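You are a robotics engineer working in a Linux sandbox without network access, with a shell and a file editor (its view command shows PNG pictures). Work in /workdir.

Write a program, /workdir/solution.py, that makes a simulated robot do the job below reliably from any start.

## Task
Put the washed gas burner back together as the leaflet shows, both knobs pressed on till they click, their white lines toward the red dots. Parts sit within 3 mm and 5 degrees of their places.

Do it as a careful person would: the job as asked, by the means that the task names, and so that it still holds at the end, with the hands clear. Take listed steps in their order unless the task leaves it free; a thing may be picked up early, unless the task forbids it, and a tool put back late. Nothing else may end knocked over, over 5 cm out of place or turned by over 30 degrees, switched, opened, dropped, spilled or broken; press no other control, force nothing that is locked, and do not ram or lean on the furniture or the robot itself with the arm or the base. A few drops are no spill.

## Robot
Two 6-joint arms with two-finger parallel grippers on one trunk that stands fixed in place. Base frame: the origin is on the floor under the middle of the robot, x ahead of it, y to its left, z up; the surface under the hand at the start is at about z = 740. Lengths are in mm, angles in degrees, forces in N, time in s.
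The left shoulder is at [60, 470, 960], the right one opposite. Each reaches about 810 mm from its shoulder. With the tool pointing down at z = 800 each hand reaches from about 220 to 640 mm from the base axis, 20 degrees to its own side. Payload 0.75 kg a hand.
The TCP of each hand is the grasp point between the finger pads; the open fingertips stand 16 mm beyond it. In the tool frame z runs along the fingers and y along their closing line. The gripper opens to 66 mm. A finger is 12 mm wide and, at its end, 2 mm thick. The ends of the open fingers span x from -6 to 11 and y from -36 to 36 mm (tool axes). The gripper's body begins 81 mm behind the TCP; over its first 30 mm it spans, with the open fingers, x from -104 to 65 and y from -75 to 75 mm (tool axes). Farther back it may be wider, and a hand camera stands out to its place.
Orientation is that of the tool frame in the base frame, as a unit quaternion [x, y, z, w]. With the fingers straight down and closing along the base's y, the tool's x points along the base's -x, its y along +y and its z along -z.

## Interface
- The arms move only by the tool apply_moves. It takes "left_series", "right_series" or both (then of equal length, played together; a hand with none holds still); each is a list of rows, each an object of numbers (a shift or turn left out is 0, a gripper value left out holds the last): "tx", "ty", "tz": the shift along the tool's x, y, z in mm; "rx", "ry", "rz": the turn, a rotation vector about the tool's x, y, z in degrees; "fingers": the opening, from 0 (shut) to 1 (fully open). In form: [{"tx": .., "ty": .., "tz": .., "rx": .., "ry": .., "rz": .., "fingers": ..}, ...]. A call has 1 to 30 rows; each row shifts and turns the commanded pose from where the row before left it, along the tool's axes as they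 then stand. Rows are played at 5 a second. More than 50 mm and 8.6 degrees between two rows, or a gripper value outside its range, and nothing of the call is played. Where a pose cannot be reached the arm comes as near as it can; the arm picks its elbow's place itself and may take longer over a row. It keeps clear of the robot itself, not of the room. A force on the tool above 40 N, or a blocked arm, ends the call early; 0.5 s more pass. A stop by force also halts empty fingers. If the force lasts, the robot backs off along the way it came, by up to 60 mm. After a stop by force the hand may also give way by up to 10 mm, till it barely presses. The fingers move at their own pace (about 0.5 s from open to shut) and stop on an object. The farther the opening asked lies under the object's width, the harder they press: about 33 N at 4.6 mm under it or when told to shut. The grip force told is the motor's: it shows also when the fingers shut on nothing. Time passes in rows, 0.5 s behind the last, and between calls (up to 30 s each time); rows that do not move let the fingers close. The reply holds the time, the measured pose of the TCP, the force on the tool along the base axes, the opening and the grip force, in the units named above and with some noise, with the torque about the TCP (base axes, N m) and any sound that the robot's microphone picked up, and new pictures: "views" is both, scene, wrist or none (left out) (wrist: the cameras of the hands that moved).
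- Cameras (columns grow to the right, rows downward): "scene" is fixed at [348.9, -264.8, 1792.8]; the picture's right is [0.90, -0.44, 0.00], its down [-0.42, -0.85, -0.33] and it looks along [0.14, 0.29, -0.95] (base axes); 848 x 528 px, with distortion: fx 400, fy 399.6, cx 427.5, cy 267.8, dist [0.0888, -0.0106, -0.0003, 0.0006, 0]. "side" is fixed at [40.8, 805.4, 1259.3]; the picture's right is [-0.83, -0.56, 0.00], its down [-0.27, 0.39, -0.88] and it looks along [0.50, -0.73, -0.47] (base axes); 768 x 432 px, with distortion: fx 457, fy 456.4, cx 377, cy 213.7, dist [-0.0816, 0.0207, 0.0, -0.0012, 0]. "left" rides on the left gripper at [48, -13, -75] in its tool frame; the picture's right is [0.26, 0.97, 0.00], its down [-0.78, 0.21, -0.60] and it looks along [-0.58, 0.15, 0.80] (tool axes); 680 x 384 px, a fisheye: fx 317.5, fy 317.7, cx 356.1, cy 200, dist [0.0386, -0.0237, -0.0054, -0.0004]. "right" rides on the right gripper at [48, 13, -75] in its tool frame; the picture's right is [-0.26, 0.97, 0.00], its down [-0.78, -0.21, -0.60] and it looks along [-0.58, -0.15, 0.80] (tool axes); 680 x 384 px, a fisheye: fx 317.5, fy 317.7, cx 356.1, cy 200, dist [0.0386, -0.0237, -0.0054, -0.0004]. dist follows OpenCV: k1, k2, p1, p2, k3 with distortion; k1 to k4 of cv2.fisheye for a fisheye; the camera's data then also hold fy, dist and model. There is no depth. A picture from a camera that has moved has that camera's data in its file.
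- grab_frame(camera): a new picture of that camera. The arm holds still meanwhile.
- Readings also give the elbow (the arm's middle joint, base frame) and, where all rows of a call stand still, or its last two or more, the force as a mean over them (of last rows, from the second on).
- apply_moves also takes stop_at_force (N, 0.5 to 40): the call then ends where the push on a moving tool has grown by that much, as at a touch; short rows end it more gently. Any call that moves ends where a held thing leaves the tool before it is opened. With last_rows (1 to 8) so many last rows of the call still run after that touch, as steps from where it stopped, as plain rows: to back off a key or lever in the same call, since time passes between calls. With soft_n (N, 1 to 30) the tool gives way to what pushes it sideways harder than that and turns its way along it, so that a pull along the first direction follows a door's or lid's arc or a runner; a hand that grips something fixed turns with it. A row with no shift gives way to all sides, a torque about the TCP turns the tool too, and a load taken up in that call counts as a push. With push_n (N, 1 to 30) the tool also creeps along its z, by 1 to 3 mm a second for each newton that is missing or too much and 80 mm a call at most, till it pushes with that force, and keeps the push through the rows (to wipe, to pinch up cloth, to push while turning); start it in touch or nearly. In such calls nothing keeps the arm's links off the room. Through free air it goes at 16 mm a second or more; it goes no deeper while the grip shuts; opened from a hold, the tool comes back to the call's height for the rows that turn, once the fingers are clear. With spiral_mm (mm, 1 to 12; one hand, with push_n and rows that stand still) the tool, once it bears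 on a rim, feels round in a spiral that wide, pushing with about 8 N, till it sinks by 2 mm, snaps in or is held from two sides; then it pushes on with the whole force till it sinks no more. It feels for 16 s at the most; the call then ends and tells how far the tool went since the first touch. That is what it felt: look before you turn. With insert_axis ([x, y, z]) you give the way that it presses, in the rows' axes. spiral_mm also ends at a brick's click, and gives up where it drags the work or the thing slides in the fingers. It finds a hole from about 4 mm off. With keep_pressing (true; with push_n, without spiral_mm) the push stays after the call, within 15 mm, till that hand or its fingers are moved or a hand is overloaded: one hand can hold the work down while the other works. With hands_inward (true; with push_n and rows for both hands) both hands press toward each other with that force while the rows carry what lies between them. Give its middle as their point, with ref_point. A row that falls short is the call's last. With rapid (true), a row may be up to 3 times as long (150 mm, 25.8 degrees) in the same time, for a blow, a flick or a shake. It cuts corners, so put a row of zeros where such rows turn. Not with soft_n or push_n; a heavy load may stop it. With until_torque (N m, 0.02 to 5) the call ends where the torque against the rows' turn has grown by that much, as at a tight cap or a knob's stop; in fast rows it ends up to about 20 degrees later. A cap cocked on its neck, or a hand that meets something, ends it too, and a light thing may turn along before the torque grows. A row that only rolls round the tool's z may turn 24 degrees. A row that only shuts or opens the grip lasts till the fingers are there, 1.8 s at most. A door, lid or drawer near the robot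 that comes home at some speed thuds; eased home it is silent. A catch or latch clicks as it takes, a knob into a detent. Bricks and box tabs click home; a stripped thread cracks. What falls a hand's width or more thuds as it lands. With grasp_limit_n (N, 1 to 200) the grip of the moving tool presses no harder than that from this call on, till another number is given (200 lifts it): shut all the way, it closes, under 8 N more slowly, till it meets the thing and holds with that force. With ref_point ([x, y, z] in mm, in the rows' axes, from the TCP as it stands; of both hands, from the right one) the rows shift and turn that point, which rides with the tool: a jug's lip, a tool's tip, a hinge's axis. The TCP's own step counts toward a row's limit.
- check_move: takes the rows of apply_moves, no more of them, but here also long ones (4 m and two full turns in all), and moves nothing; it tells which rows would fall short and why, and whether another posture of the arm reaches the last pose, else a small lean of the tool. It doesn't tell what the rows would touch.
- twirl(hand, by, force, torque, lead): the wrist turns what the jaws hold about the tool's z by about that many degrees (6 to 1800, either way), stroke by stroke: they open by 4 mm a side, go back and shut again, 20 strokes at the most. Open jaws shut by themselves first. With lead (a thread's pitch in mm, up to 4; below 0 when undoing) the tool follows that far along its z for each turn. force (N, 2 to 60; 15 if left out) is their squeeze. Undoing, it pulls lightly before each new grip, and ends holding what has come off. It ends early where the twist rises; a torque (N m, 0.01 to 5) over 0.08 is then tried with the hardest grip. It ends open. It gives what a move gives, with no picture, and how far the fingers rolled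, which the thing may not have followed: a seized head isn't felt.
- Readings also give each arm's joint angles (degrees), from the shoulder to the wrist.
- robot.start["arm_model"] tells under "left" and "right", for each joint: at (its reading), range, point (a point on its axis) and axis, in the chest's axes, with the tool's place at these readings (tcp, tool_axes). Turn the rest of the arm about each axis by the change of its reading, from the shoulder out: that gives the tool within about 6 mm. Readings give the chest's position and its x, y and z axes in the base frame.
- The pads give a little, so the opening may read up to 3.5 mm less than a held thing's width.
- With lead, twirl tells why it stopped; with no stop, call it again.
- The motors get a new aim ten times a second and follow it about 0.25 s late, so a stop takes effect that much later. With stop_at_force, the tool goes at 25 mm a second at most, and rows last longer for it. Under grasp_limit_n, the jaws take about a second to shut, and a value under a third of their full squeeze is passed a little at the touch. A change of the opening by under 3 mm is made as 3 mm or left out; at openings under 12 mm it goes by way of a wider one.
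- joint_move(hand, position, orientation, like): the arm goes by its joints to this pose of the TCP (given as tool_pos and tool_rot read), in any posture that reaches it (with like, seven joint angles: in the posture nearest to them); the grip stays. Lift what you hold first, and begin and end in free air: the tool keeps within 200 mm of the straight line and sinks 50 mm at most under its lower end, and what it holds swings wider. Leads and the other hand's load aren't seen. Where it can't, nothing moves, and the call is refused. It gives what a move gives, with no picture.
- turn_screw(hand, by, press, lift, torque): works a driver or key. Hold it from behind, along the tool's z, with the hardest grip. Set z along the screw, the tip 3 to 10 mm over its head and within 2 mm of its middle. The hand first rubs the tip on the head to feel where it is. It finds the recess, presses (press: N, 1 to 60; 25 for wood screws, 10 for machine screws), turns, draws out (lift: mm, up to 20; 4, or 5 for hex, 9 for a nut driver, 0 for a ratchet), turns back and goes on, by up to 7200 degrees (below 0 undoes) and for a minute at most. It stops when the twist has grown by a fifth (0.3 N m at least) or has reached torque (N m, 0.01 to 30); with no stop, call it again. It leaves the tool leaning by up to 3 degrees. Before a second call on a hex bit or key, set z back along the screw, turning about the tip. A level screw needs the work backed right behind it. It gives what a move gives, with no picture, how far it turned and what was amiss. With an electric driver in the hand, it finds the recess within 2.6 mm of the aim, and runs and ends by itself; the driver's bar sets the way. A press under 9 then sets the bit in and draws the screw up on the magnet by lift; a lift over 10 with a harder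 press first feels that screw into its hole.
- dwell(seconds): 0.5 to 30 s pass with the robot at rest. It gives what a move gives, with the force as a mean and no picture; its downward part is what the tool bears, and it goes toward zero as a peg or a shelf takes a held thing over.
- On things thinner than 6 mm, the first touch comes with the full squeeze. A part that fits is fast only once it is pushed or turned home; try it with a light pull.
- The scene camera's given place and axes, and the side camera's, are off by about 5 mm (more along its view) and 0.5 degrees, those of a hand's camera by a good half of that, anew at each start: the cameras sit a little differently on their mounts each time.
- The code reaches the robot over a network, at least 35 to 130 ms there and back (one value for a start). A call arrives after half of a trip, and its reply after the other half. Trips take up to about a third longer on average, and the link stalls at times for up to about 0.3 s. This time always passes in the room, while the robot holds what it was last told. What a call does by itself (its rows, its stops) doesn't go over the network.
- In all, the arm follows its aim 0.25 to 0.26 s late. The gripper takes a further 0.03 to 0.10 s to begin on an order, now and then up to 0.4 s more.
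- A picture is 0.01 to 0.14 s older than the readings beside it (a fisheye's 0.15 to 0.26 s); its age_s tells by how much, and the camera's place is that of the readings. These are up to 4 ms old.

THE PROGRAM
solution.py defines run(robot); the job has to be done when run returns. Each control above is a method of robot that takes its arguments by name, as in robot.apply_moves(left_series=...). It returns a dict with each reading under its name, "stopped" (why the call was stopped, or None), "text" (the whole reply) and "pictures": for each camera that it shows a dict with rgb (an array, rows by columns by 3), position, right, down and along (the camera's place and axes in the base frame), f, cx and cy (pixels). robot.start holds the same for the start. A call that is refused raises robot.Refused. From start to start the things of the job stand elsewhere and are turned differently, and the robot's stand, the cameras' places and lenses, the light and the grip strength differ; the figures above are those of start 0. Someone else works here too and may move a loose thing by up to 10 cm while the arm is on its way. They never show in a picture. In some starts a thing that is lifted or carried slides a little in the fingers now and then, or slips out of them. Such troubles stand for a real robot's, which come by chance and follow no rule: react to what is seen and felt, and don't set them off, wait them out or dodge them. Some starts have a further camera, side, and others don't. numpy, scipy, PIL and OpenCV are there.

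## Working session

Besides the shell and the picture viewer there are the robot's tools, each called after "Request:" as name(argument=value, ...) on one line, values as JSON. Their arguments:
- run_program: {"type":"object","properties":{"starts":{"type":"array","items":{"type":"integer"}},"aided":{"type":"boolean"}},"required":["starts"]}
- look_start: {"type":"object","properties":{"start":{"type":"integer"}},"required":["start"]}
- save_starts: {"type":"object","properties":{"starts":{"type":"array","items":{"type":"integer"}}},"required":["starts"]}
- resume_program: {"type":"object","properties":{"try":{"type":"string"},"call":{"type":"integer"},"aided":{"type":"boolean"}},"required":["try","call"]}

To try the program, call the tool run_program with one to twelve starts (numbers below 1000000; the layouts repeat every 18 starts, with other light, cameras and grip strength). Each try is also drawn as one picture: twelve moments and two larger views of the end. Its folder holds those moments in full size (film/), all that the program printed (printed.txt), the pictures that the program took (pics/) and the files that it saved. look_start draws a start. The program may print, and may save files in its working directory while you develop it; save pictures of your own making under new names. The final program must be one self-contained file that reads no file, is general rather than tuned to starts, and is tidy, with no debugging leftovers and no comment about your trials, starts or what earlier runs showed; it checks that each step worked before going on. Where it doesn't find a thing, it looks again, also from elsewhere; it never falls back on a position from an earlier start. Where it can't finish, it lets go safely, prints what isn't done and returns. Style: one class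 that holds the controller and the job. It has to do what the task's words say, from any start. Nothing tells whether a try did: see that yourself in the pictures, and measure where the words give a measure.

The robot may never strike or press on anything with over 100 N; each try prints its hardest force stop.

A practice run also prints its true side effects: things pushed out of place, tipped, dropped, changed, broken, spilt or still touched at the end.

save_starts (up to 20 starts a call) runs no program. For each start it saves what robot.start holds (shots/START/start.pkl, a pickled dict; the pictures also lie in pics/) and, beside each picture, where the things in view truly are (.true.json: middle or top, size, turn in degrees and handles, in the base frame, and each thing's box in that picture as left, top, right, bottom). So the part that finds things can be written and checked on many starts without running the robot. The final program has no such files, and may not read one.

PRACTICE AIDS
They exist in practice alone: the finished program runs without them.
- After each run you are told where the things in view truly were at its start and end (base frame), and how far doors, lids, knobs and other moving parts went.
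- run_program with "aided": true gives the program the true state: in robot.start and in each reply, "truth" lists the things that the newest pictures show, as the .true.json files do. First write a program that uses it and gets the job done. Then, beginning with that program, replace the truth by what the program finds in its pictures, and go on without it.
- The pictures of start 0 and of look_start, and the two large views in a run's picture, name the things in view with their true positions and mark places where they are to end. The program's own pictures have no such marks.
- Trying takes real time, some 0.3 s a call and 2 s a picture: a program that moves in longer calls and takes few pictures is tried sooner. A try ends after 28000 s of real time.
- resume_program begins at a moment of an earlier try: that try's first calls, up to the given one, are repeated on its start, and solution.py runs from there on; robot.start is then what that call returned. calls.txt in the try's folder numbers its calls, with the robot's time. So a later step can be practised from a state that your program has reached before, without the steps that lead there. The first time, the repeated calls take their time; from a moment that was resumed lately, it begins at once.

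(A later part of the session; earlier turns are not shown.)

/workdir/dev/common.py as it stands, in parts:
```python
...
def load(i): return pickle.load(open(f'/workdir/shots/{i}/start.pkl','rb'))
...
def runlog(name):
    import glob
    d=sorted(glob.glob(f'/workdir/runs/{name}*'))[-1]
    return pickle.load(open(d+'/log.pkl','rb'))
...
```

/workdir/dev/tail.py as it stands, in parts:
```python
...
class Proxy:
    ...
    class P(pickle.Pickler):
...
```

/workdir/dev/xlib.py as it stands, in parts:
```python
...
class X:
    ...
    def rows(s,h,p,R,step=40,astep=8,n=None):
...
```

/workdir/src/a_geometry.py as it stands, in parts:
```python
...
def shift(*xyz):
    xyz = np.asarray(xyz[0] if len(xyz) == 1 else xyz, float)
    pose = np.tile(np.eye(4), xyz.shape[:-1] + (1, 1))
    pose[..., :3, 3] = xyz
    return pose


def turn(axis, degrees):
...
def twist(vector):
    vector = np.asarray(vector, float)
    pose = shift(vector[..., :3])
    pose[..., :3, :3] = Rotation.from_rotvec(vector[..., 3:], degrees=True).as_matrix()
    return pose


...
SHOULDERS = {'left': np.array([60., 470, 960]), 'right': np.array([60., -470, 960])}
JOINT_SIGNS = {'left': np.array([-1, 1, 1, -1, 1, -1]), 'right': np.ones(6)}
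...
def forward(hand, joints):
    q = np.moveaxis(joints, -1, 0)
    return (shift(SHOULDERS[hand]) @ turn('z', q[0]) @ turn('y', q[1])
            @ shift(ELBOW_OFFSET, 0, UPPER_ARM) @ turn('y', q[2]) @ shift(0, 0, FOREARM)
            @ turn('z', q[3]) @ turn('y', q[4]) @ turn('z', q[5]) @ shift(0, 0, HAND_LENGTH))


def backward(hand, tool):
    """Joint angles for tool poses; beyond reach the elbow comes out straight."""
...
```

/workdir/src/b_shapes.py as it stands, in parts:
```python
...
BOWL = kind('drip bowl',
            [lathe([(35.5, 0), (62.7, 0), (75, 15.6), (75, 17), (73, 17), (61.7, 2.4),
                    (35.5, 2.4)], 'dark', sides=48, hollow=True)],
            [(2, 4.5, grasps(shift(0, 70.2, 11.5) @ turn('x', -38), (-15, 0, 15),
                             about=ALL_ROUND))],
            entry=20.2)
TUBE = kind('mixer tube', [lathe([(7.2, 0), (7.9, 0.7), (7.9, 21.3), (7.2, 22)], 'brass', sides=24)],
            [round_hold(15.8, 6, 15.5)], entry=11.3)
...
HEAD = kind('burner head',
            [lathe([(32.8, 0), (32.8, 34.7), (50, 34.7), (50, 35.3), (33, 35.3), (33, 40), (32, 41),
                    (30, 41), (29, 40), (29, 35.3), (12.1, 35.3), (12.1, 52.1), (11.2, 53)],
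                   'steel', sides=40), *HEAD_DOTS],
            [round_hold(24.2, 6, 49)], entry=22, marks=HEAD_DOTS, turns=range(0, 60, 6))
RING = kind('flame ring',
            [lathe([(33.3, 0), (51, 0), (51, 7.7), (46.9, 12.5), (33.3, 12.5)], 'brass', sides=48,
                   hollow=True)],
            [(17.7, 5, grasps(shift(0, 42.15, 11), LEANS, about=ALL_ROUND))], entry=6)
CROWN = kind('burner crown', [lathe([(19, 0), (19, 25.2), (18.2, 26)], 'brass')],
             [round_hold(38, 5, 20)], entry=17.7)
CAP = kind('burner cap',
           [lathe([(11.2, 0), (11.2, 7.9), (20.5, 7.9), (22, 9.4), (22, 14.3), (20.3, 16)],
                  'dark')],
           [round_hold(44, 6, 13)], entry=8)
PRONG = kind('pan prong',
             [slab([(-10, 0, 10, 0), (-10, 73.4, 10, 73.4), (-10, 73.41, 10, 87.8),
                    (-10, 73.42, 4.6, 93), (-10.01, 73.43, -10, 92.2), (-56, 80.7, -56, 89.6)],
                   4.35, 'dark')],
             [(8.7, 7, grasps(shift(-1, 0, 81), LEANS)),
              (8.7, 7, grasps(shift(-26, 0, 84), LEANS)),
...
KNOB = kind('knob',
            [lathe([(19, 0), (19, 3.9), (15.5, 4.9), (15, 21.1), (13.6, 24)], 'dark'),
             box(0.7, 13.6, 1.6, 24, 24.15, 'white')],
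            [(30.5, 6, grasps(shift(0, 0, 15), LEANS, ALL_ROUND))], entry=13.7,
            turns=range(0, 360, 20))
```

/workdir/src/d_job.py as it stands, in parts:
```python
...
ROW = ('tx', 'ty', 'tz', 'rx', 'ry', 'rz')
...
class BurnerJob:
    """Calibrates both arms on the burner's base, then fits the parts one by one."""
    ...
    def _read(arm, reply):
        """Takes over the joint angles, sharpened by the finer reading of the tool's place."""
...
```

View /workdir/runs/005_start0/film.png

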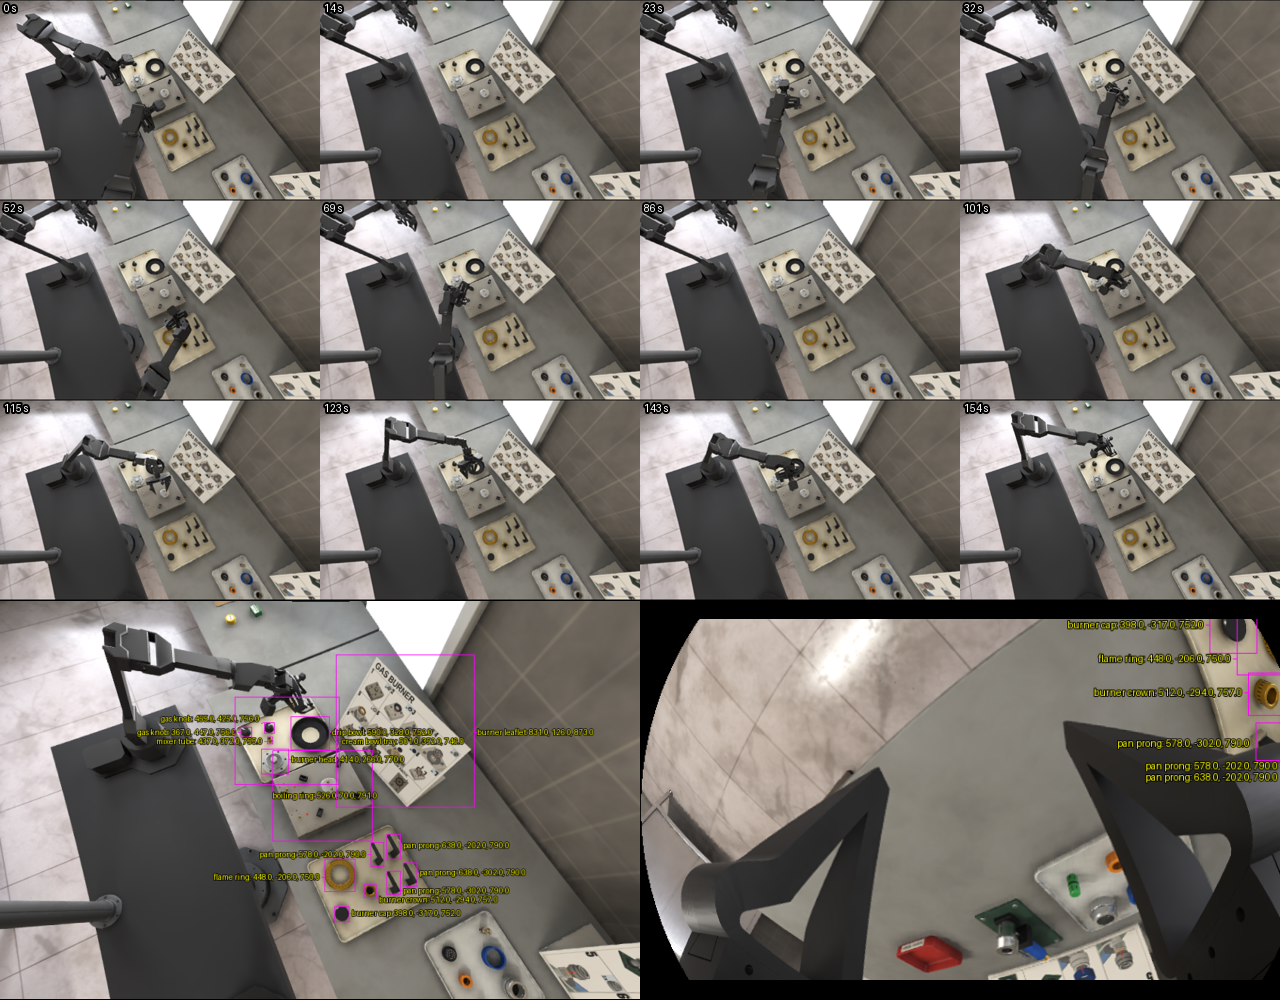

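```bash
cd /workdir; cat > dev/replay.py <<'E'
from lib import *
import lib
def rlog(name):
    L=runlog(name)
    return L
def thawpics(r):
    r=dict(r); r['pictures']={c:{k:(cv2.imdecode(v,cv2.IMREAD_UNCHANGED) if k=='rgb' and v.ndim<3 else v) for k,v in p.items()} for c,p in (r.get('pictures') or {}).items()}
    return r
class Done(Exception): pass
class Mock:
    class Refused(Exception): pass
    def __init__(s,L,n=0,stop=None):
        s.L=L; s.n=n; s.start=thawpics(L[0][2]); s.stop=stop or len(L)-1; s.sent=[]
    def __getattr__(s,name):
        def call(**kw):
            if s.n>=s.stop: raise Done('end of log')
            s.n+=1; n,k,r=s.L[s.n]
            if n!=name: raise Done(f'diverged at {s.n}: {name} vs {n}')
            if 'refused' in r: raise s.Refused(r['refused'])
            return thawpics(r)
        return call
KINDS = dict(BOWL=BOWL, TUBE=TUBE, HEAD=HEAD, RING=RING, CROWN=CROWN, CAP=CAP, PRONG=PRONG, KNOB=KNOB)
def thaw(b):
    import io
    class U(pickle.Unpickler):
        def persistent_load(s, n): return KINDS[n]
    return U(io.BytesIO(b)).load()
def rundir(name): return sorted(glob.glob(f'/workdir/runs/{name}*'))[-1]
def job(name,check=None,stop=None,verbose=True):
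    L=runlog(name); M=Mock(L,stop=stop)
    lib.say=(lambda *a: print(M.n,*[('%.2f'%x if isinstance(x,float) else x) for x in a])) if verbose else (lambda *a:None)
    lib.checkpoint=lambda *a:None
    if check is None: return BurnerJob(M),M
    n,b=pickle.load(open(rundir(name)+'/check.pkl','rb'))[check]
    J=BurnerJob.__new__(BurnerJob); J.__dict__.update(thaw(b)); J.robot=M; M.n=n
    return J,M
def commands(L):
    """True commanded joints after each call, from the rows."""
    cmd={h:None for h in SHOULDERS}; out=[]
    rd=lambda r,h: np.array(r[h+'_joint angles'])[[0,1,3,4,5,6]]*JOINT_SIGNS[h]
    for h in cmd: cmd[h]=forward(h,rd(L[0][2],h))
    for i,(n,k,r) in enumerate(L):
        if 'refused' in r: continue
        if n=='joint_move':
            T=shift(k['position']); T[:3,:3]=Rotation.from_quat(k['orientation']).as_matrix(); cmd[k['hand']]=T
            out.append((i,k['hand'],backward(k['hand'],T)[None],rd(r,k['hand']),r))
        if n=='apply_moves':
            for h in cmd:
                if h+'_series' in k:
                    Q=[backward(h,cmd[h])]
                    for row in k[h+'_series']:
                        cmd[h]=cmd[h]@twist([row.get(a,0) for a in ROW]); Q.append(backward(h,cmd[h]))
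                    out.append((i,h,np.array(Q),rd(r,h),r))
    return out
E
cat > dev/t_lag.py <<'E'
from replay import *
L=runlog(sys.argv[1])
for i,h,Q,q,r in commands(L):
    d=Q[-1]-Q[max(-5,-len(Q))]
    print(i,h[0],len(Q),'q',q.round(0),'lag',Q[-1]-q,'last',d.round(1),'F',r[h+'_contact_force'])
E
cd dev; python t_lag.py 005
```

```text
1 l 29 q [ 34. -14. 116.  -1.  79.   4.] lag [-0.83 -0.09 -0.21  1.01 -0.04 -0.67] last [ 0.   0.5  3.   0.  -3.5  0. ] F [0.7, 1.0, 3.4]
2 l 1 q [ 33. -14. 116.  -0.  79.   4.] lag [-0.29 -0.82 -0.64  0.3   0.06 -0.39] last [0. 0. 0. 0. 0. 0.] F [1.6, 1.9, -3.4]
3 r 31 q [-34. -14. 116.   1.  79.  -4.] lag [ 0.89  0.12 -0.3  -1.04  0.13  1.15] last [ 0.   2.   2.9 -0.  -3.4  0. ] F [0.4, -0.9, 4.1]
4 r 1 q [-33. -14. 116.   0.  79.  -3.] lag [ 0.09 -0.62 -0.64 -0.2   0.06 -0.01] last [0. 0. 0. 0. 0. 0.] F [0.0, -0.5, -1.2]
6 r 31 q [54. 38. 45.  0. 88. -6.] lag [-0.35  0.47 -2.56  0.09  0.59 -0.25] last [ 9.5  5.8 -6.9  0.1  0.3 -0.5] F [-8.4, -13.0, -4.3]
7 r 9 q [54. 39. 57.  0. 74. -6.] lag [-0.05 -0.43 -0.18  0.04 -0.08 -0.17] last [-0.   0.3  2.1  0.  -2.4 -0.1] F [2.1, 1.9, 4.4]
9 r 31 q [  50.   50.   35.   -3.   64. -141.] lag [ 0.01 -0.02 -1.82 -0.18  0.27 -0.1 ] last [ -0.6   1.9  -2.7  -0.5  -3.  -22.2] F [-11.6, -12.7, -2.9]
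10 r 12 q [  50.   53.   29.   -4.   62. -166.] lag [-0.12 -0.16 -1.77  0.24  0.39 -0.29] last [-0.   1.5 -2.8  0.2  1.3 -2.2] F [-12.3, -14.3, -3.9]
12 r 31 q [ 54.  50.  31.  -0.  82. -26.] lag [ 0.03 -1.38 -1.17  0.32  0.38  0.02] last [ 0.7 -0.5  0.   0.6  3.9 26.5] F [-3.8, -4.2, -4.1]
13 r 19 q [55. 54. 38.  1. 76. 18.] lag [ 0.22 -0.83 -0.04 -0.18 -0.21  0.45] last [ 0.   0.8  0.4 -0.  -1.3  0.1] F [4.5, 5.7, 2.2]
15 r 24 q [ 28.  45.  72.  49.  57. -92.] lag [ 0.13 -0.53 -0.07  0.7  -0.37  0.14] last [ 0.   2.   0.7  1.2 -1.9 -2.3] F [-1.8, -0.8, 2.1]
17 r 14 q [ 47.  53.  40.   9.  76. -30.] lag [ 0.15  0.21 -2.27 -0.06  0.89  0.65] last [ 3.5  2.2 -5.7 -7.   3.2 10.6] F [-11.8, -12.4, -1.3]
19 r 28 q [ 75.  59.  45. -38.  68.  92.] lag [ 0.12 -0.71 -0.74 -0.53  0.21  0.01] last [ 0.   1.4  0.9 -0.5 -1.8  1.6] F [-4.2, -16.1, 0.8]
21 r 31 q [ 62.  55.  34. -26.  68. -50.] lag [ 0.11  0.06 -1.98  0.01  0.43 -0.52] last [ -2.8   0.4  -0.9   2.4  -2.1 -30.3] F [-2.2, -3.6, 0.6]
22 r 22 q [  55.   58.   28.  -19.   63. -137.] lag [-0.05  0.29 -2.7   0.07  1.12 -0.64] last [-0.1  2.1 -4.2  0.5  1.8 -2.3] F [-10.9, -14.6, -1.9]
24 r 31 q [ 10.  18.  71.  -9.  75. -73.] lag [ 0.44 -2.26  0.25 -0.04  0.41  0.76] last [-10.6  -7.6  10.2   2.1   1.1  16.5] F [11.6, 2.8, 2.9]
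25 r 29 q [-33. -15. 114.   0.  80.  -4.] lag [ 0.06 -1.25  0.06  0.07  0.19  0.51] last [-0.7 -0.5  0.6  0.1  0.1  1. ] F [6.3, -3.6, 2.5]
26 r 1 q [-33. -15. 116.  -0.  80.  -3.] lag [ 0.09 -0.02 -0.04  0.1  -0.24 -0.11] last [0. 0. 0. 0. 0. 0.] F [0.5, -1.0, 3.7]
27 l 31 q [-48.  34.  59.   0.  92.  -8.] lag [-0.09 -0.57  0.37 -0.07 -0.38  0.06] last [ 0.   1.5  5.7  0.  -5.7  0.2] F [1.1, -1.2, 3.3]
28 l 2 q [-48.  34.  59.   0.  92.  -8.] lag [ 0.01 -0.57  0.27 -0.07 -0.38  0.06] last [ 0. -0.  0.  0.  0.  0.] F [1.3, -1.8, 3.2]
30 l 31 q [-43.  48.  36.  15.  89. 117.] lag [ 0.24 -0.94 -0.02 -0.01 -0.46  0.22] last [ 0.2  0.4 -0.6  0.4 -0.1  3.5] F [-12.4, 11.6, -3.9]
32 l 31 q [-37.  47.  41. -11.  84.  -0.] lag [ 0.35 -2.11 -0.25 -0.6  -0.14  0.08] last [  1.3  -0.2   0.8  -5.6  -1.1 -24.9] F [16.5, -13.0, 2.0]
33 l 31 q [ -31.   47.   50.  -36.   74. -104.] lag [ 0.16 -0.5   0.41 -0.65 -0.58  0.5 ] last [ 0.   0.3  1.1 -0.3 -1.2  0.8] F [2.7, -1.9, 2.8]
35 l 31 q [-17.  32.  78. -44.  71.  58.] lag [-0.06 -2.28  0.59 -0.5  -0.29  0.57] last [ 2.5 -2.7  5.2 -1.4 -0.4 29.8] F [11.8, -3.4, -1.5]
36 l 18 q [-13.  35.  91. -50.  62. 112.] lag [ 0.14  0.09 -0.51 -0.51  0.11  0.34] last [ 0.   1.2  0.3 -0.6 -1.   1.2] F [1.9, -0.7, 3.1]
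38 l 31 q [-51.  49.  43.   4.  88. -63.] lag [-0.05 -0.53 -0.68  0.05 -0.08 -0.39] last [ -5.1   2.7  -6.1   6.9   2.6 -23. ] F [-9.6, 13.0, -1.1]
39 l 9 q [-53.  51.  44.   7.  85. -75.] lag [-0.13 -0.48 -0.13  0.12 -0.15 -0.04] last [ 0.   0.3  1.9  0.  -2.2 -0.4] F [1.8, -3.6, 2.2]
41 l 31 q [-37.  39.  54.   2.  92.  60.] lag [ 0.08 -2.44  0.6  -0.02 -0.3   0.26] last [ 1.4 -1.2  2.2 -0.4 -0.6 11.9] F [12.5, -10.8, 0.4]
42 l 4 q [-37.  38.  54.   2.  92.  62.] lag [ 0.17 -2.49  0.68 -0.07 -0.38  0.2 ] last [ 0.2 -0.2  0.3 -0.1 -0.1  1.5] F [13.4, -9.4, 1.1]
44 l 28 q [-44.  30.  80.  20.  42. 142.] lag [-0.36 -0.46  0.18  0.5  -0.3  -0.6 ] last [-0.   1.3  1.7  1.3 -2.8 -1.8] F [1.2, -1.9, 3.1]
46 l 17 q [-14.  24.  92.  14.  34. 154.] lag [ 0.02 -0.46  0.29  0.46 -0.5  -0.48] last [ 3.   1.1  1.4 -0.2 -1.4  0.7] F [2.0, -1.4, 2.5]
```

```bash
cd /workdir/dev; cat > t_lag.py <<'E'
from replay import *
def torque(h,q,r):
    T=forward(h,q); T2=forward(h,q+1e-3*np.eye(6))
    Jv=(T2[:,:3,3]-T[:3,3])/1e-3*180/np.pi/1000
    Jw=Rotation.from_matrix(T2[:,:3,:3]@T[:3,:3].T).as_rotvec(degrees=True)/1e-3
    return Jv@r[h+'_contact_force']+Jw@r[h+'_moment']
if __name__=='__main__':
  L=runlog(sys.argv[1])
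  for i,h,Q,q,r in commands(L):
    d=Q[-1]-Q[max(-5,-len(Q))]
    print('%2d'%i,h[0],'q',' '.join('%4.0f'%x for x in q),'| lag',' '.join('%5.2f'%x for x in Q[-1]-q),'| tq',' '.join('%5.2f'%x for x in -torque(h,q,r)),'| last',' '.join('%5.1f'%x for x in d))
E
python t_lag.py 005
```

```text
 1 l q   34  -14  116   -1   79    4 | lag -0.83 -0.09 -0.21  1.01 -0.04 -0.67 | tq -0.07  0.73  1.13 -0.13  0.07 -0.05 | last   0.0   0.5   3.0   0.0  -3.5   0.0
 2 l q   33  -14  116   -0   79    4 | lag -0.29 -0.82 -0.64  0.30  0.06 -0.39 | tq -0.20 -0.90 -0.22 -0.07  0.62  0.01 | last   0.0   0.0   0.0   0.0   0.0   0.0
 3 r q  -34  -14  116    1   79   -4 | lag  0.89  0.12 -0.30 -1.04  0.13  1.15 | tq  0.12  0.86  1.19  0.12 -0.07  0.03 | last   0.0   2.0   2.9  -0.0  -3.4   0.0
 4 r q  -33  -14  116    0   79   -3 | lag  0.09 -0.62 -0.64 -0.20  0.06 -0.01 | tq  0.09 -0.43 -0.37  0.00 -0.03  0.02 | last   0.0   0.0   0.0   0.0   0.0   0.0
 6 r q   54   38   45    0   88   -6 | lag -0.35  0.47 -2.56  0.09  0.59 -0.25 | tq  0.38 -2.03 -4.08  0.06 -3.30  0.03 | last   9.5   5.8  -6.9   0.1   0.3  -0.5
 7 r q   54   39   57    0   74   -6 | lag -0.05 -0.43 -0.18  0.04 -0.08 -0.17 | tq  0.28  2.36  1.87  0.19  0.46  0.06 | last  -0.0   0.3   2.1   0.0  -2.4  -0.1
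 9 r q   50   50   35   -3   64 -141 | lag  0.01 -0.02 -1.82 -0.18  0.27 -0.10 | tq -0.38 -1.90 -3.68 -0.15 -3.31  0.01 | last  -0.6   1.9  -2.7  -0.5  -3.0 -22.2
10 r q   50   53   29   -4   62 -166 | lag -0.12 -0.16 -1.77  0.24  0.39 -0.29 | tq  0.13 -2.31 -3.70 -0.01 -3.30 -0.01 | last  -0.0   1.5  -2.8   0.2   1.3  -2.2
12 r q   54   50   31   -0   82  -26 | lag  0.03 -1.38 -1.17  0.32  0.38  0.02 | tq -0.32 -2.29 -2.03 -0.05 -1.09 -0.00 | last   0.7  -0.5   0.0   0.6   3.9  26.5
13 r q   55   54   38    1   76   18 | lag  0.22 -0.83 -0.04 -0.18 -0.21  0.45 | tq  0.25  1.73  2.06  0.08  1.32 -0.00 | last   0.0   0.8   0.4  -0.0  -1.3   0.1
15 r q   28   45   72   49   57  -92 | lag  0.13 -0.53 -0.07  0.70 -0.37  0.14 | tq -0.46  0.84 -0.03 -0.07 -0.57  0.02 | last   0.0   2.0   0.7   1.2  -1.9  -2.3
17 r q   47   53   40    9   76  -30 | lag  0.15  0.21 -2.27 -0.06  0.89  0.65 | tq -0.61 -1.86 -3.80  0.01 -3.18  0.02 | last   3.5   2.2  -5.7  -7.0   3.2  10.6
19 r q   75   59   45  -38   68   92 | lag  0.12 -0.71 -0.74 -0.53  0.21  0.01 | tq  1.88 -1.49 -3.45 -0.44 -3.03 -0.02 | last   0.0   1.4   0.9  -0.5  -1.8   1.6
21 r q   62   55   34  -26   68  -50 | lag  0.11  0.06 -1.98  0.01  0.43 -0.52 | tq  0.26  0.06 -0.62  0.07 -0.91  0.00 | last  -2.8   0.4  -0.9   2.4  -2.1 -30.3
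22 r q   55   58   28  -19   63 -137 | lag -0.05  0.29 -2.70  0.07  1.12 -0.64 | tq  0.68 -1.73 -3.14 -0.03 -3.08  0.01 | last  -0.1   2.1  -4.2   0.5   1.8  -2.3
24 r q   10   18   71   -9   75  -73 | lag  0.44 -2.26  0.25 -0.04  0.41  0.76 | tq -0.71  0.45  3.22  0.07  2.48  0.07 | last -10.6  -7.6  10.2   2.1   1.1  16.5
25 r q  -33  -15  114    0   80   -4 | lag  0.06 -1.25  0.06  0.07  0.19  0.51 | tq -0.14  0.26  2.52 -0.02  1.45  0.02 | last  -0.7  -0.5   0.6   0.1   0.1   1.0
26 r q  -33  -15  116   -0   80   -3 | lag  0.09 -0.02 -0.04  0.10 -0.24 -0.11 | tq  0.17  0.73  1.10  0.06 -0.05 -0.02 | last   0.0   0.0   0.0   0.0   0.0   0.0
27 l q  -48   34   59    0   92   -8 | lag -0.09 -0.57  0.37 -0.07 -0.38  0.06 | tq -0.01  1.46  1.09  0.01  0.07 -0.00 | last   0.0   1.5   5.7   0.0  -5.7   0.2
28 l q  -48   34   59    0   92   -8 | lag  0.01 -0.57  0.27 -0.07 -0.38  0.06 | tq  0.15  1.46  1.23  0.02  0.24 -0.03 | last   0.0  -0.0   0.0   0.0   0.0   0.0
30 l q  -43   48   36   15   89  117 | lag  0.24 -0.94 -0.02 -0.01 -0.46  0.22 | tq -0.90 -2.15 -3.79  0.15 -3.26 -0.00 | last   0.2   0.4  -0.6   0.4  -0.1   3.5
32 l q  -37   47   41  -11   84   -0 | lag  0.35 -2.11 -0.25 -0.60 -0.14  0.08 | tq -0.46  1.49  4.38  0.07  4.09  0.01 | last   1.3  -0.2   0.8  -5.6  -1.1 -24.9
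33 l q  -31   47   50  -36   74 -104 | lag  0.16 -0.50  0.41 -0.65 -0.58  0.50 | tq -0.13  1.64  1.45  0.35  0.53 -0.01 | last   0.0   0.3   1.1  -0.3  -1.2   0.8
35 l q  -17   32   78  -44   71   58 | lag -0.06 -2.28  0.59 -0.50 -0.29  0.57 | tq -1.80 -0.25  2.79  0.28  2.57 -0.02 | last   2.5  -2.7   5.2  -1.4  -0.4  29.8
36 l q  -13   35   91  -50   62  112 | lag  0.14  0.09 -0.51 -0.51  0.11  0.34 | tq -0.03  1.55  1.30  0.44  0.01 -0.00 | last   0.0   1.2   0.3  -0.6  -1.0   1.2
38 l q  -51   49   43    4   88  -63 | lag -0.05 -0.53 -0.68  0.05 -0.08 -0.39 | tq -0.58 -1.47 -3.60 -0.19 -3.08 -0.01 | last  -5.1   2.7  -6.1   6.9   2.6 -23.0
39 l q  -53   51   44    7   85  -75 | lag -0.13 -0.48 -0.13  0.12 -0.15 -0.04 | tq  0.49  1.41  1.37  0.15  0.62 -0.01 | last   0.0   0.3   1.9   0.0  -2.2  -0.4
41 l q  -37   39   54    2   92   60 | lag  0.08 -2.44  0.60 -0.02 -0.30  0.26 | tq  0.62  0.49  3.65  0.27  3.28  0.04 | last   1.4  -1.2   2.2  -0.4  -0.6  11.9
42 l q  -37   38   54    2   92   62 | lag  0.17 -2.49  0.68 -0.07 -0.38  0.20 | tq -0.21  0.90  3.88 -0.16  3.30  0.02 | last   0.2  -0.2   0.3  -0.1  -0.1   1.5
44 l q  -44   30   80   20   42  142 | lag -0.36 -0.46  0.18  0.50 -0.30 -0.60 | tq  0.29  1.69  1.57 -0.01  0.45  0.08 | last  -0.0   1.3   1.7   1.3  -2.8  -1.8
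46 l q  -14   24   92   14   34  154 | lag  0.02 -0.46  0.29  0.46 -0.50 -0.48 | tq  0.53  1.31  1.44 -0.00  0.49 -0.02 | last   3.0   1.1   1.4  -0.2  -1.4   0.7
```

```bash
cd /workdir/dev; cat > t_lag2.py <<'E'
from replay import *
from scipy.optimize import least_squares
def rd(r,h): return np.array(r[h+'_joint angles'])[[0,1,3,4,5,6]]*JOINT_SIGNS[h]
def segments(L,h):
    segs=[]; cmd=forward(h,rd(L[0][2],h)); cur=dict(q0=rd(L[0][2],h),calls=[],kind='start')
    for i,(n,k,r) in enumerate(L):
        if 'refused' in r: continue
        if n=='joint_move' and k['hand']==h:
            segs.append(cur); cmd=shift(k['position']); cmd[:3,:3]=Rotation.from_quat(k['orientation']).as_matrix(); cur=dict(q0=rd(r,h),calls=[],kind='jm')
        if n=='apply_moves' and h+'_series' in k:
            T=[cmd]
            for row in k[h+'_series']: cmd=cmd@twist([row.get(a,0) for a in ROW]); T.append(cmd)
            if r['stopped'] or 'out of reach' in r['text']:
                segs.append(cur); cmd=forward(h,rd(r,h)); cur=dict(q0=rd(r,h),calls=[],kind='stop'); continue
            a=Record(name=h); BurnerJob._read(a,r)
            cur['calls'].append((i,np.array(T),a.joints))
    segs.append(cur); return [s for s in segs if len(s['calls'])>=6]
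def grav(Q):
    a=np.radians(Q); q2,q23=a[:,1],a[:,1]+a[:,2]
    W=turn('y',Q[:,1]+Q[:,2])@turn('z',Q[:,3]); H=W@turn('y',Q[:,4]); z=H[:,:3,2]
    up=np.sin(q2)*.3+np.cos(q2)*.06; fo=np.sin(q23)*.3; ha=z[:,0]*.1
    t=np.cross(z*.1,[0,0,-1.])
    g=np.zeros_like(Q); mh,mf,mu=1.0,0.75,0.8
    g[:,4]=mh*np.sum(t*W[:,:3,1],1); g[:,3]=mh*np.sum(t*W[:,:3,2],1)
    g[:,2]=mh*(fo+ha)+mf*fo*.6; g[:,1]=g[:,2]+(mh+mf+.7*mu)*up
    return 9.81*g
def sim(h,seg,E,P):
    f0,mu,sag=P[:6],P[6:12],P[12:18]; q=seg['q0']; out=[]
    T0=seg['calls'][0][1][0]; W=T0@twist(E)@np.linalg.inv(T0)
    for i,T,qm in seg['calls']:
        C=backward(h,W@T); g=grav(C); mid=C+sag*g; f=np.abs(f0)+np.abs(mu*g)
        for m,ff in zip(mid,f): q=np.clip(q,m-ff,m+ff)
        out.append(q-qm); q=qm
    return np.array(out)
if __name__=='__main__':
  for name in sys.argv[1:]:
    L=runlog(name)
    for h in SHOULDERS:
        S=segments(L,h)
        if not S: continue
        P0=np.r_[.15,.4,.3,.1,.1,.1, 0,.03,.03,.03,.03,0, 0,.05,.05,.1,.1,0]
        def res(x): return np.concatenate([sim(h,s,x[18+6*k:24+6*k],x[:18]).ravel() for k,s in enumerate(S)]+[(x[:18]-P0)*.3,x[18:]*.01])
        o=least_squares(res,np.r_[P0,np.zeros(6*len(S))],loss='soft_l1',f_scale=.1,diff_step=1e-4,max_nfev=25)
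        x=o.x; print(name,h,'f0',x[:6],'mu',x[6:12],'sag',x[12:18])
        for k,s in enumerate(S):
            R=sim(h,s,x[18+6*k:24+6*k],x[:18]); print('   ',s['kind'],len(R),'E',x[18+6*k:24+6*k],'rms',R.std(0),'max',abs(R).max(0))
E
python t_lag2.py 005 003_start3 003_start13 004
```

```text
005 left f0 [0.15 0.47 0.21 0.09 0.01 0.28] mu [-0.    0.05  0.01  0.2   0.    0.  ] sag [-0.    0.19  0.01  0.36  0.24  0.  ]
    jm 13 E [-0.12  0.66 -2.97  0.   -0.02  0.07] rms [0.1  0.2  0.29 0.15 0.16 0.14] max [0.2  0.53 0.62 0.38 0.33 0.34]
005 right f0 [0.05 0.56 0.34 0.09 0.29 0.31] mu [0.   0.02 0.04 0.29 0.   0.  ] sag [0.   0.13 0.06 0.74 0.12 0.  ]
    jm 13 E [-0.91 -1.02  0.23  0.01 -0.01 -0.05] rms [0.17 0.35 0.4  0.1  0.27 0.16] max [0.46 0.66 0.92 0.25 0.57 0.39]
003_start3 left f0 [0.13 0.31 0.23 0.24 0.24 0.21] mu [0.   0.07 0.06 0.14 0.   0.  ] sag [ 0.    0.11  0.15  0.03 -0.45 -0.  ]
    start 69 E [-0.23 -0.46 -5.96  0.79 -0.58 -0.16] rms [0.15 0.22 0.45 0.08 0.31 0.17] max [0.52 1.06 1.94 0.25 1.01 0.59]
003_start3 right f0 [0.13 0.2  0.39 0.12 0.16 0.17] mu [-0.    0.07 -0.    0.49  0.01 -0.  ] sag [0.   0.06 0.21 0.44 1.   0.  ]
    start 69 E [-1.02  1.21 -5.24 -1.04 -0.8  -0.03] rms [0.16 0.21 0.37 0.09 0.25 0.14] max [0.45 1.01 1.48 0.32 0.78 0.41]
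003_start13 left f0 [0.12 0.53 0.14 0.13 0.15 0.24] mu [-0.    0.04  0.08  0.3   0.33 -0.  ] sag [0.   0.12 0.04 0.43 0.51 0.  ]
    start 69 E [-0.05 -0.44 -5.78  0.54 -0.44 -0.15] rms [0.11 0.14 0.22 0.1  0.17 0.14] max [0.46 0.45 0.72 0.41 0.5  0.5 ]
003_start13 right f0 [0.11 0.25 0.46 0.17 0.16 0.15] mu [-0.    0.06 -0.   -0.04  0.26 -0.  ] sag [ 0.    0.09  0.06 -0.19  0.08  0.  ]
    start 69 E [ 0.09  0.31 -3.73 -0.42 -0.33 -0.04] rms [0.11 0.1  0.19 0.15 0.16 0.18] max [0.3  0.3  0.73 0.74 0.49 1.07]
004 left f0 [0.15 0.22 0.39 0.21 0.22 0.22] mu [0.   0.06 0.   0.1  0.02 0.  ] sag [ 0.    0.08  0.14  0.73 -0.2  -0.  ]
    start 30 E [-0.98  0.28 -5.13  0.68 -0.69 -0.08] rms [0.17 0.2  0.31 0.14 0.25 0.25] max [0.52 0.59 1.14 0.36 0.46 0.58]
    stop 9 E [ 0.23  0.19 -0.87  0.25 -0.33  0.31] rms [0.33 0.42 0.27 0.18 0.21 0.34] max [0.73 1.31 0.64 0.47 0.51 0.61]
004 right f0 [0.09 0.   0.34 0.14 0.23 0.23] mu [ 0.    0.08  0.03  0.12  0.03 -0.  ] sag [ 0.    0.02  0.03 -0.29  0.42  0.  ]
    start 35 E [-0.5  -0.07 -0.93 -0.41  0.13  0.12] rms [0.15 0.26 0.38 0.3  0.24 0.21] max [0.42 0.59 1.13 0.83 0.84 0.61]
```

```bash
cd /workdir/dev; cat > t_lag3.py <<'E'
from replay import *
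L=runlog(sys.argv[1]); h0=sys.argv[2]
prev=None
for i,h,Q,q,r in commands(L):
    if h!=h0: continue
    d=Q[-1]-Q[max(-4,-len(Q))]
    e=forward(h,Q[-1])[:3,3]-r[h+'_tool_pos']
    mv=q-prev if prev is not None else 0*q; prev=q
    print('%3d'%i,'%2d'%len(Q),'q',' '.join('%4.0f'%x for x in q),'| lag',' '.join('%5.2f'%x for x in Q[-1]-q),'| last',' '.join('%5.1f'%x for x in d),'| moved',' '.join('%6.1f'%x for x in mv),e.round(1))
E
python t_lag3.py 003_start3 right
```

```text
  2 11 q   -0  -16  119    1   77   -1 | lag  0.52  0.49 -0.65 -0.97  0.40  0.56 | last -24.1  -0.7   4.5   0.1  -4.0 -24.1 | moved   -0.0   -0.0    0.0    0.0    0.0   -0.0 [ 2.  -0.6  0.6]
111  9 q   39    8   92   -1   70   10 | lag -0.12  0.95 -1.28 -0.40  0.43 -0.26 | last  11.0  12.1 -14.8  -1.2  -0.8   0.1 | moved   39.8   23.7  -26.3   -2.2   -7.1   10.4 [5.4 1.1 0.5]
112 14 q   62   49   45   -5   82   88 | lag -0.01 -0.87  2.00  0.05 -1.05  0.30 | last   1.5   5.4  -8.2   0.1   3.2   6.3 | moved   22.8   41.0  -47.6   -3.8   11.8   78.4 [-1.7 -2.8 -2.2]
114  6 q   74   53   39  -20   91   95 | lag  0.01 -0.02  0.47 -0.03  0.09  0.48 | last   4.0   2.8  -4.5  -4.7   4.9   1.5 | moved   12.2    4.3   -5.6  -15.0    9.2    6.6 [-0.6 -1.5 -2.2]
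116  6 q   75   34   78  -24   60   89 | lag  0.02 -1.41  0.56  0.11 -0.25 -0.09 | last   0.2  -5.6  10.2  -1.4  -9.1  -2.5 | moved    0.5  -19.6   39.1   -4.0  -31.2   -6.1 [-0.2 -0.1  9.6]
118  6 q   62   42   57  -10   78   64 | lag -0.15  0.96 -1.23  0.13  0.72 -0.37 | last  -3.9   4.8  -9.8   3.7   8.2  -7.2 | moved  -12.3    8.6  -21.3   14.2   18.1  -24.7 [ 1.8  0.9 -2.8]
120  5 q   60   33   71    1   71   52 | lag -0.30 -1.02 -0.33  0.27  0.36 -0.52 | last  -1.5  -5.1   6.9   5.6  -2.9  -6.4 | moved   -2.8   -8.7   14.2   10.8   -6.9  -11.8 [ 2.2  0.1 10.6]
122  7 q   68   20   98  -14   49   48 | lag -0.03 -1.28  0.38  0.21 -0.01  0.07 | last   2.4  -2.9   5.8  -4.4  -4.9   0.5 | moved    8.3  -13.4   26.7  -14.8  -22.1   -3.7 [-0.6 -0.7  8. ]
124  6 q   54   26   82    1   68   14 | lag -0.11  0.34 -0.68  0.02  0.62 -0.33 | last  -4.4   3.2  -6.7   3.1   7.9  -9.8 | moved  -14.3    5.9  -15.3   15.0   18.8  -34.7 [1.3 0.4 0.6]
126  6 q   54   14  109    8   36    4 | lag -0.07 -0.93  0.17  0.29  0.20 -0.33 | last   0.1  -3.9   8.3   3.3 -10.4  -4.2 | moved    0.1  -11.7   26.3    6.4  -32.0   -9.3 [-0.6 -0.7  6.2]
128  6 q   50   29   78    6   70  -12 | lag -0.07  0.28 -0.18 -0.19  0.05  0.05 | last  -1.1   5.8 -11.7  -1.2  11.9  -4.9 | moved   -4.0   14.4  -31.0   -1.0   34.2  -16.7 [ 1.2 -0.2 -1.2]
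130  6 q   50   33   59    2   94  -13 | lag  0.23  0.76 -1.18 -0.28  0.74  0.07 | last   0.2   2.2  -7.5  -1.4   8.8  -0.7 | moved    0.4    4.5  -18.7   -4.2   24.6   -1.2 [ 0.2  2.5 -0.6]
132  6 q   48   35   70    8   73  -21 | lag -0.09  0.19  0.55  0.02 -0.10 -0.27 | last  -0.9   0.8   3.5   2.4  -7.0  -3.2 | moved   -2.4    1.6   10.9    6.1  -21.4   -7.9 [-1.2 -2.9 -4.5]
134  6 q   57   17   94   -6   60  -14 | lag  0.01 -0.84 -0.10 -0.17  0.38  0.11 | last   3.5  -5.7   6.6  -5.5  -2.9   3.8 | moved    9.1  -17.6   24.5  -14.6  -13.3    7.8 [ 0.7 -0.7  7. ]
136  6 q   46   25   87    6   62  -37 | lag  0.00  0.59 -0.49 -0.09  0.26  0.02 | last  -3.4   3.4  -3.2   3.7   1.6  -7.5 | moved  -10.9    7.8   -7.1   11.9    1.9  -23.5 [ 1.5  0.7 -2.6]
138  5 q   39   33   67   10   86  -46 | lag  0.26  0.22  0.07 -0.03  0.01  0.06 | last  -3.2   4.4 -11.1   1.8  12.4  -3.8 | moved   -7.0    8.0  -20.8    4.4   24.1   -9.1 [-1.5  0.8 -2.6]
140  6 q   26   24   96   29   57  -77 | lag -0.03 -0.89 -0.33 -0.28  0.42  0.27 | last  -5.0  -2.2   7.6   8.3  -7.1 -12.6 | moved  -13.2   -9.2   29.3   19.0  -29.0  -31.1 [1.8 0.3 8.4]
142  5 q   37   21   96   17   56  -60 | lag -0.36 -0.61 -1.43 -0.70  1.06  0.40 | last   5.5  -0.9  -1.4  -6.4   0.6   8.8 | moved   11.4   -2.9   -0.4  -12.0   -1.1   17.1 [ 6.5  0.  11.5]
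144  5 q   45   14  101    2   50  -44 | lag -0.11 -0.65 -0.35 -0.04  0.51 -0.08 | last   4.2  -3.4   2.8  -7.9  -2.2   8.6 | moved    7.8   -7.1    5.4  -15.2   -5.3   16.4 [ 1.2 -0.4  6.1]
146  6 q   53   18   86  -12   73  -41 | lag  0.13  0.72 -0.65 -0.38  0.51 -0.10 | last   2.5   2.4  -5.5  -4.1   7.9  -0.4 | moved    7.7    4.8  -14.8  -14.1   22.6    2.7 [ 1.1  1.4 -1.8]
148  7 q   32   33   70   19   80  -75 | lag  0.19  0.27 -0.04 -0.20 -0.29 -0.08 | last  -4.5   4.7  -6.2   7.1   5.1  -7.1 | moved  -20.2   14.3  -16.1   31.0    6.7  -34.3 [ 0.1  0.8 -2.4]
150  5 q   40   35   70    9   73  -66 | lag -0.13  0.52 -0.33 -0.50 -0.24  0.28 | last   3.8   1.4  -0.8  -5.1  -3.0   4.9 | moved    7.9    2.0   -0.4   -9.4   -7.1    8.9 [ 3.2 -0.7 -3.3]
152  4 q   38   31   78   11   65  -70 | lag  0.10 -1.28  0.31 -0.22 -0.14 -0.04 | last  -2.2  -5.7   9.2   1.5  -7.9  -4.1 | moved   -2.4   -3.9    8.6    1.2   -8.0   -3.8 [-0.3  0.7  9.4]
154  7 q   40   35   58   -2   82  -86 | lag  0.22  0.06  0.32 -0.45 -0.13  0.06 | last   0.6   1.9  -5.9  -3.2   4.6  -4.6 | moved    2.3    4.1  -20.2  -13.1   17.9  -15.4 [-0.7  0.  -1.6]
156 12 q   46   28   73    0   64    1 | lag  0.37 -1.01 -0.03 -0.48  0.12  0.55 | last   1.8  -1.8   3.5  -1.3  -5.0  24.4 | moved    6.0   -6.5   15.3    2.5  -18.3   86.8 [-1.4  1.2  9.1]
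157  5 q   46   29   79   -0   56    1 | lag  0.37  0.72 -0.06 -0.32 -0.18  0.53 | last  -0.0   1.5   2.5  -0.0  -4.0   0.0 | moved    0.0    0.9    5.5   -0.2   -7.8    0.1 [-2.   1.5 -6.8]
159  3 q   46   30   79   -0   56    1 | lag  0.20  0.68 -0.42 -0.27  0.01  0.33 | last  -0.2   0.3  -0.5   0.1   0.2  -0.2 | moved    0.0    0.3   -0.1    0.0    0.0    0.0 [ 0.4  1.5 -3.8]
160  3 q   46   30   78   -0   56    1 | lag  0.03  0.65 -0.57 -0.21  0.10  0.14 | last  -0.2   0.3  -0.5   0.1   0.2  -0.2 | moved    0.0    0.3   -0.3    0.0    0.1    0.0 [ 1.9  1.  -2.7]
162  3 q   46   30   78   -0   57    1 | lag -0.14  0.52 -0.33 -0.16 -0.11 -0.06 | last  -0.2   0.3  -0.5   0.1   0.2  -0.2 | moved    0.0    0.4   -0.7    0.0    0.4    0.0 [ 2.1 -0.2 -3. ]
163  3 q   46   31   77   -0   57    1 | lag -0.11  0.39 -0.20 -0.11 -0.11 -0.05 | last  -0.2   0.3  -0.5   0.1   0.2  -0.2 | moved   -0.2    0.4   -0.6    0.0    0.2   -0.2 [ 1.6 -0.8 -3.1]
164  3 q   46   31   77   -0   57    1 | lag -0.18  0.46 -0.37 -0.06  0.08 -0.04 | last  -0.2   0.3  -0.5   0.1   0.2  -0.2 | moved   -0.1    0.2   -0.3    0.0    0.0   -0.2 [ 1.9 -0.4 -2. ]
166  3 q   46   31   77   -0   57    1 | lag -0.01  0.19  0.10 -0.11 -0.11  0.15 | last   0.2  -0.3   0.5  -0.1  -0.2   0.2 | moved    0.0    0.0    0.0    0.0    0.0    0.0 [-0.2 -0.4 -2. ]
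167  3 q   46   31   77   -0   57    1 | lag  0.16 -0.08  0.57 -0.16 -0.31  0.24 | last   0.2  -0.3   0.5  -0.1  -0.2   0.2 | moved    0.0    0.0    0.0    0.0    0.0    0.1 [-2.  -0.5 -1.8]
168  3 q   46   31   77   -0   57    1 | lag  0.23 -0.35  0.53 -0.21 -0.20  0.24 | last   0.2  -0.3   0.5  -0.1  -0.2   0.2 | moved    0.1    0.0    0.5    0.0   -0.3    0.2 [-2.   0.1  0.8]
170  3 q   46   31   78   -0   57    2 | lag  0.10 -0.62  0.28 -0.27 -0.19  0.13 | last   0.2  -0.3   0.5  -0.1  -0.2   0.2 | moved    0.3    0.0    0.7    0.0   -0.2    0.3 [-0.5  0.1  4.3]
171  3 q   46   31   78   -0   57    2 | lag  0.27 -0.88  0.44 -0.22 -0.38  0.23 | last   0.2  -0.3   0.5  -0.1  -0.2   0.2 | moved    0.0    0.0    0.3   -0.1    0.0    0.1 [-1.1  0.6  5.5]
172  3 q   47   31   79   -0   56    2 | lag  0.14 -1.04  0.29 -0.27 -0.26  0.23 | last   0.2  -0.3   0.4  -0.1  -0.2   0.2 | moved    0.3   -0.1    0.6    0.0   -0.3    0.2 [-0.1  0.7  8.6]
174  3 q   47   31   79   -0   56    2 | lag -0.03 -0.78 -0.16 -0.22 -0.08  0.03 | last  -0.2   0.3  -0.4   0.1   0.2  -0.2 | moved    0.0    0.0    0.0    0.0    0.0    0.0 [1.8 0.6 8.4]
175  3 q   47   31   78   -0   56    2 | lag  0.13 -0.50 -0.24 -0.27  0.02  0.21 | last   0.2   0.3  -0.5  -0.0   0.2   0.2 | moved    0.0    0.0   -0.4    0.0    0.1    0.0 [1.  1.6 6.4]
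176  3 q   47   31   78   -0   57    2 | lag  0.19 -0.22 -0.12 -0.22 -0.07  0.19 | last   0.2   0.3  -0.5  -0.0   0.2   0.2 | moved    0.1    0.0   -0.6   -0.1    0.3    0.2 [-0.   1.4  3. ]
178  3 q   47   31   78   -0   57    2 | lag  0.15  0.07 -0.21 -0.26 -0.07  0.17 | last   0.2   0.3  -0.5  -0.0   0.2   0.2 | moved    0.2    0.0   -0.4    0.0    0.2    0.2 [0.7 1.2 0.9]
179  3 q   47   31   77   -0   57    2 | lag  0.21  0.25 -0.01 -0.21 -0.16  0.25 | last   0.2   0.3  -0.5  -0.0   0.2   0.2 | moved    0.1    0.1   -0.7   -0.1    0.3    0.1 [-0.6  0.5 -2.8]
180  3 q   47   31   76   -0   57    2 | lag  0.17  0.24  0.10 -0.26 -0.15  0.22 | last   0.2   0.3  -0.5  -0.0   0.2   0.2 | moved    0.2    0.3   -0.6    0.0    0.2    0.2 [-0.6  0.3 -2.5]
182  3 q   47   31   76   -0   57    2 | lag  0.01 -0.05  0.49 -0.21 -0.36  0.05 | last  -0.2  -0.3   0.5   0.0  -0.2  -0.2 | moved    0.0    0.0    0.1    0.0    0.0    0.0 [-0.6 -1.7 -2.4]
183  3 q   47   31   77   -0   57    2 | lag -0.15 -0.33  0.69 -0.16 -0.37 -0.03 | last  -0.2  -0.3   0.5   0.0  -0.2  -0.2 | moved    0.0    0.0    0.3    0.0   -0.2   -0.1 [ 0.1 -2.5 -0.9]
184  3 q   47   31   77   -0   57    2 | lag -0.21 -0.62  0.68 -0.12 -0.37 -0.01 | last  -0.2  -0.3   0.5   0.0  -0.2  -0.2 | moved   -0.1    0.0    0.5    0.0   -0.2   -0.2 [ 0.7 -2.9  2. ]
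186  3 q   47   31   78   -0   57    2 | lag -0.27 -0.80  0.56 -0.07 -0.38 -0.09 | last  -0.2  -0.3   0.5   0.0  -0.2  -0.2 | moved   -0.1   -0.1    0.6    0.0   -0.2   -0.1 [ 1.6 -2.2  5.1]
187  3 q   47   31   78   -0   57    2 | lag -0.23 -1.08  0.54 -0.02 -0.38 -0.17 | last  -0.2  -0.3   0.5   0.0  -0.2  -0.2 | moved   -0.2    0.0    0.5    0.0   -0.2   -0.1 [ 1.7 -1.8  7.4]
188  3 q   47   31   79   -0   56    2 | lag -0.29 -1.26  0.61  0.03 -0.48 -0.25 | last  -0.2  -0.3   0.5   0.0  -0.2  -0.2 | moved   -0.1   -0.1    0.4    0.0   -0.1   -0.1 [ 2.2 -2.2  8.5]
190  3 q   47   31   79   -0   56    2 | lag -0.13 -0.98  0.14 -0.02 -0.28 -0.07 | last   0.2   0.3  -0.5  -0.0   0.2   0.2 | moved    0.0    0.0    0.0    0.0    0.0    0.0 [ 2.1 -0.2  8.3]
191  3 q   47   31   79   -0   56    2 | lag -0.13 -1.01 -0.04 -0.02  0.03 -0.08 | last   0.0  -0.1  -0.2   0.0   0.3  -0.0 | moved    0.0   -0.1    0.0    0.0    0.0    0.0 [ 2.1 -0.2 10. ]
192  3 q   47   31   79   -0   57    2 | lag -0.13 -1.14 -0.23 -0.02  0.05 -0.08 | last   0.0  -0.1  -0.2   0.0   0.3  -0.0 | moved    0.0    0.0    0.0    0.0    0.3    0.0 [ 2.5  0.3 12. ]
194  3 q   47   31   78   -0   57    2 | lag -0.13 -1.26 -0.32 -0.01  0.26 -0.08 | last   0.0  -0.1  -0.2   0.0   0.3  -0.0 | moved    0.0    0.0   -0.1    0.0    0.1    0.0 [ 2.7  0.4 13.7]
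195  3 q   47   31   78   -0   58    2 | lag -0.13 -1.29 -0.21 -0.01 -0.03 -0.08 | last   0.0  -0.1  -0.2   0.0   0.3  -0.0 | moved    0.0   -0.1   -0.3    0.0    0.6    0.0 [ 2.7  0.8 13.6]
196  3 q   47   31   78   -0   58    2 | lag -0.13 -1.31 -0.40 -0.01  0.09 -0.09 | last   0.0  -0.1  -0.2   0.0   0.3  -0.0 | moved    0.0   -0.1    0.0    0.0    0.2    0.0 [ 2.9  0.9 14.5]
198  3 q   47   31   78   -0   58    2 | lag -0.13 -1.19 -0.21 -0.11 -0.23 -0.08 | last  -0.0   0.1   0.2  -0.0  -0.3   0.0 | moved    0.0    0.0    0.0    0.1    0.0    0.0 [ 2.8  0.8 12.1]
199  3 q   47   31   78   -0   58    2 | lag -0.13 -1.06  0.08 -0.11 -0.44  0.02 | last  -0.0   0.1   0.2  -0.0  -0.3   0.0 | moved    0.0    0.0   -0.1    0.0   -0.1   -0.1 [2.7 0.8 9.4]
200  3 q   47   31   78   -0   57    2 | lag -0.13 -0.84  0.27 -0.12 -0.45  0.02 | last  -0.0   0.1   0.2  -0.0  -0.3   0.0 | moved    0.0   -0.1    0.0    0.0   -0.3    0.0 [ 1.7 -0.3  6.9]
202  3 q   47   31   78   -0   57    2 | lag -0.13 -0.71  0.36 -0.12 -0.27  0.02 | last  -0.0   0.1   0.2  -0.0  -0.3   0.0 | moved    0.0    0.0    0.1    0.0   -0.5    0.0 [ 1.1 -1.1  5.1]
203  3 q   47   31   78   -0   56    2 | lag -0.13 -0.58  0.44 -0.12 -0.28  0.03 | last  -0.0   0.1   0.2  -0.0  -0.3   0.0 | moved    0.0    0.0    0.1    0.0   -0.3    0.0 [ 0.6 -1.6  2.8]
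204  3 q   47   31   78   -0   56    2 | lag -0.13 -0.45  0.52 -0.12 -0.39  0.03 | last  -0.0   0.1   0.2  -0.0  -0.3   0.0 | moved    0.0    0.0    0.1    0.0   -0.2    0.0 [ 0.2 -1.8  1.2]
206  3 q   47   31   78   -0   56    2 | lag -0.13 -0.58  0.34 -0.12 -0.08  0.03 | last   0.0  -0.1  -0.2   0.0   0.3  -0.0 | moved    0.0    0.0    0.0    0.0    0.0    0.0 [ 0.3 -1.6  3.3]
207  7 q   47   31   78   -0   56    2 | lag -0.13 -0.48  0.24 -0.22  0.02  0.03 | last   0.0   0.0   0.0   0.0   0.0   0.0 | moved    0.0   -0.1    0.1    0.1   -0.1    0.0 [ 0.6 -1.7  3.5]
209  7 q   47   31   78   -0   56    2 | lag -0.13 -0.48  0.24 -0.12  0.02  0.13 | last   0.0   0.0   0.0   0.0   0.0   0.0 | moved    0.0    0.0    0.0   -0.1    0.0   -0.1 [ 0.3 -1.3  3.4]
211  7 q   47   31   79   -0   56    2 | lag -0.13 -0.48  0.14 -0.22  0.12  0.13 | last   0.0   0.0   0.0   0.0   0.0   0.0 | moved    0.0    0.0    0.1    0.1   -0.1    0.0 [ 0.7 -1.4  3.5]
213  7 q   47   31   79   -0   56    2 | lag -0.13 -0.48  0.14 -0.02  0.02  0.13 | last   0.0   0.0   0.0   0.0   0.0   0.0 | moved    0.0    0.0    0.0   -0.2    0.1    0.0 [ 0.6 -1.2  3.3]
215  7 q   47   31   79   -0   56    2 | lag -0.13 -0.48  0.14 -0.32  0.02  0.33 | last   0.0   0.0   0.0   0.0   0.0   0.0 | moved    0.0    0.0    0.0    0.3    0.0   -0.2 [ 1.  -1.6  3.2]
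217  6 q   39   10   91   -1   70   10 | lag -0.02 -0.75 -0.28 -0.30  0.83  0.04 | last  -4.8 -12.2   5.6  -0.6   9.7   4.1 | moved   -7.6  -21.1   12.7   -1.2   13.4    8.0 [-0.8 -2.8  6.8]
218  9 q    0  -15  119    1   76   -0 | lag -0.28 -0.81 -0.75 -1.07  1.30  0.16 | last -18.4  -5.7   5.4  -0.2   4.1  -7.1 | moved  -38.9  -24.1   27.4    2.4    6.6   -9.7 [-1.9 -4.9  7.2]
```

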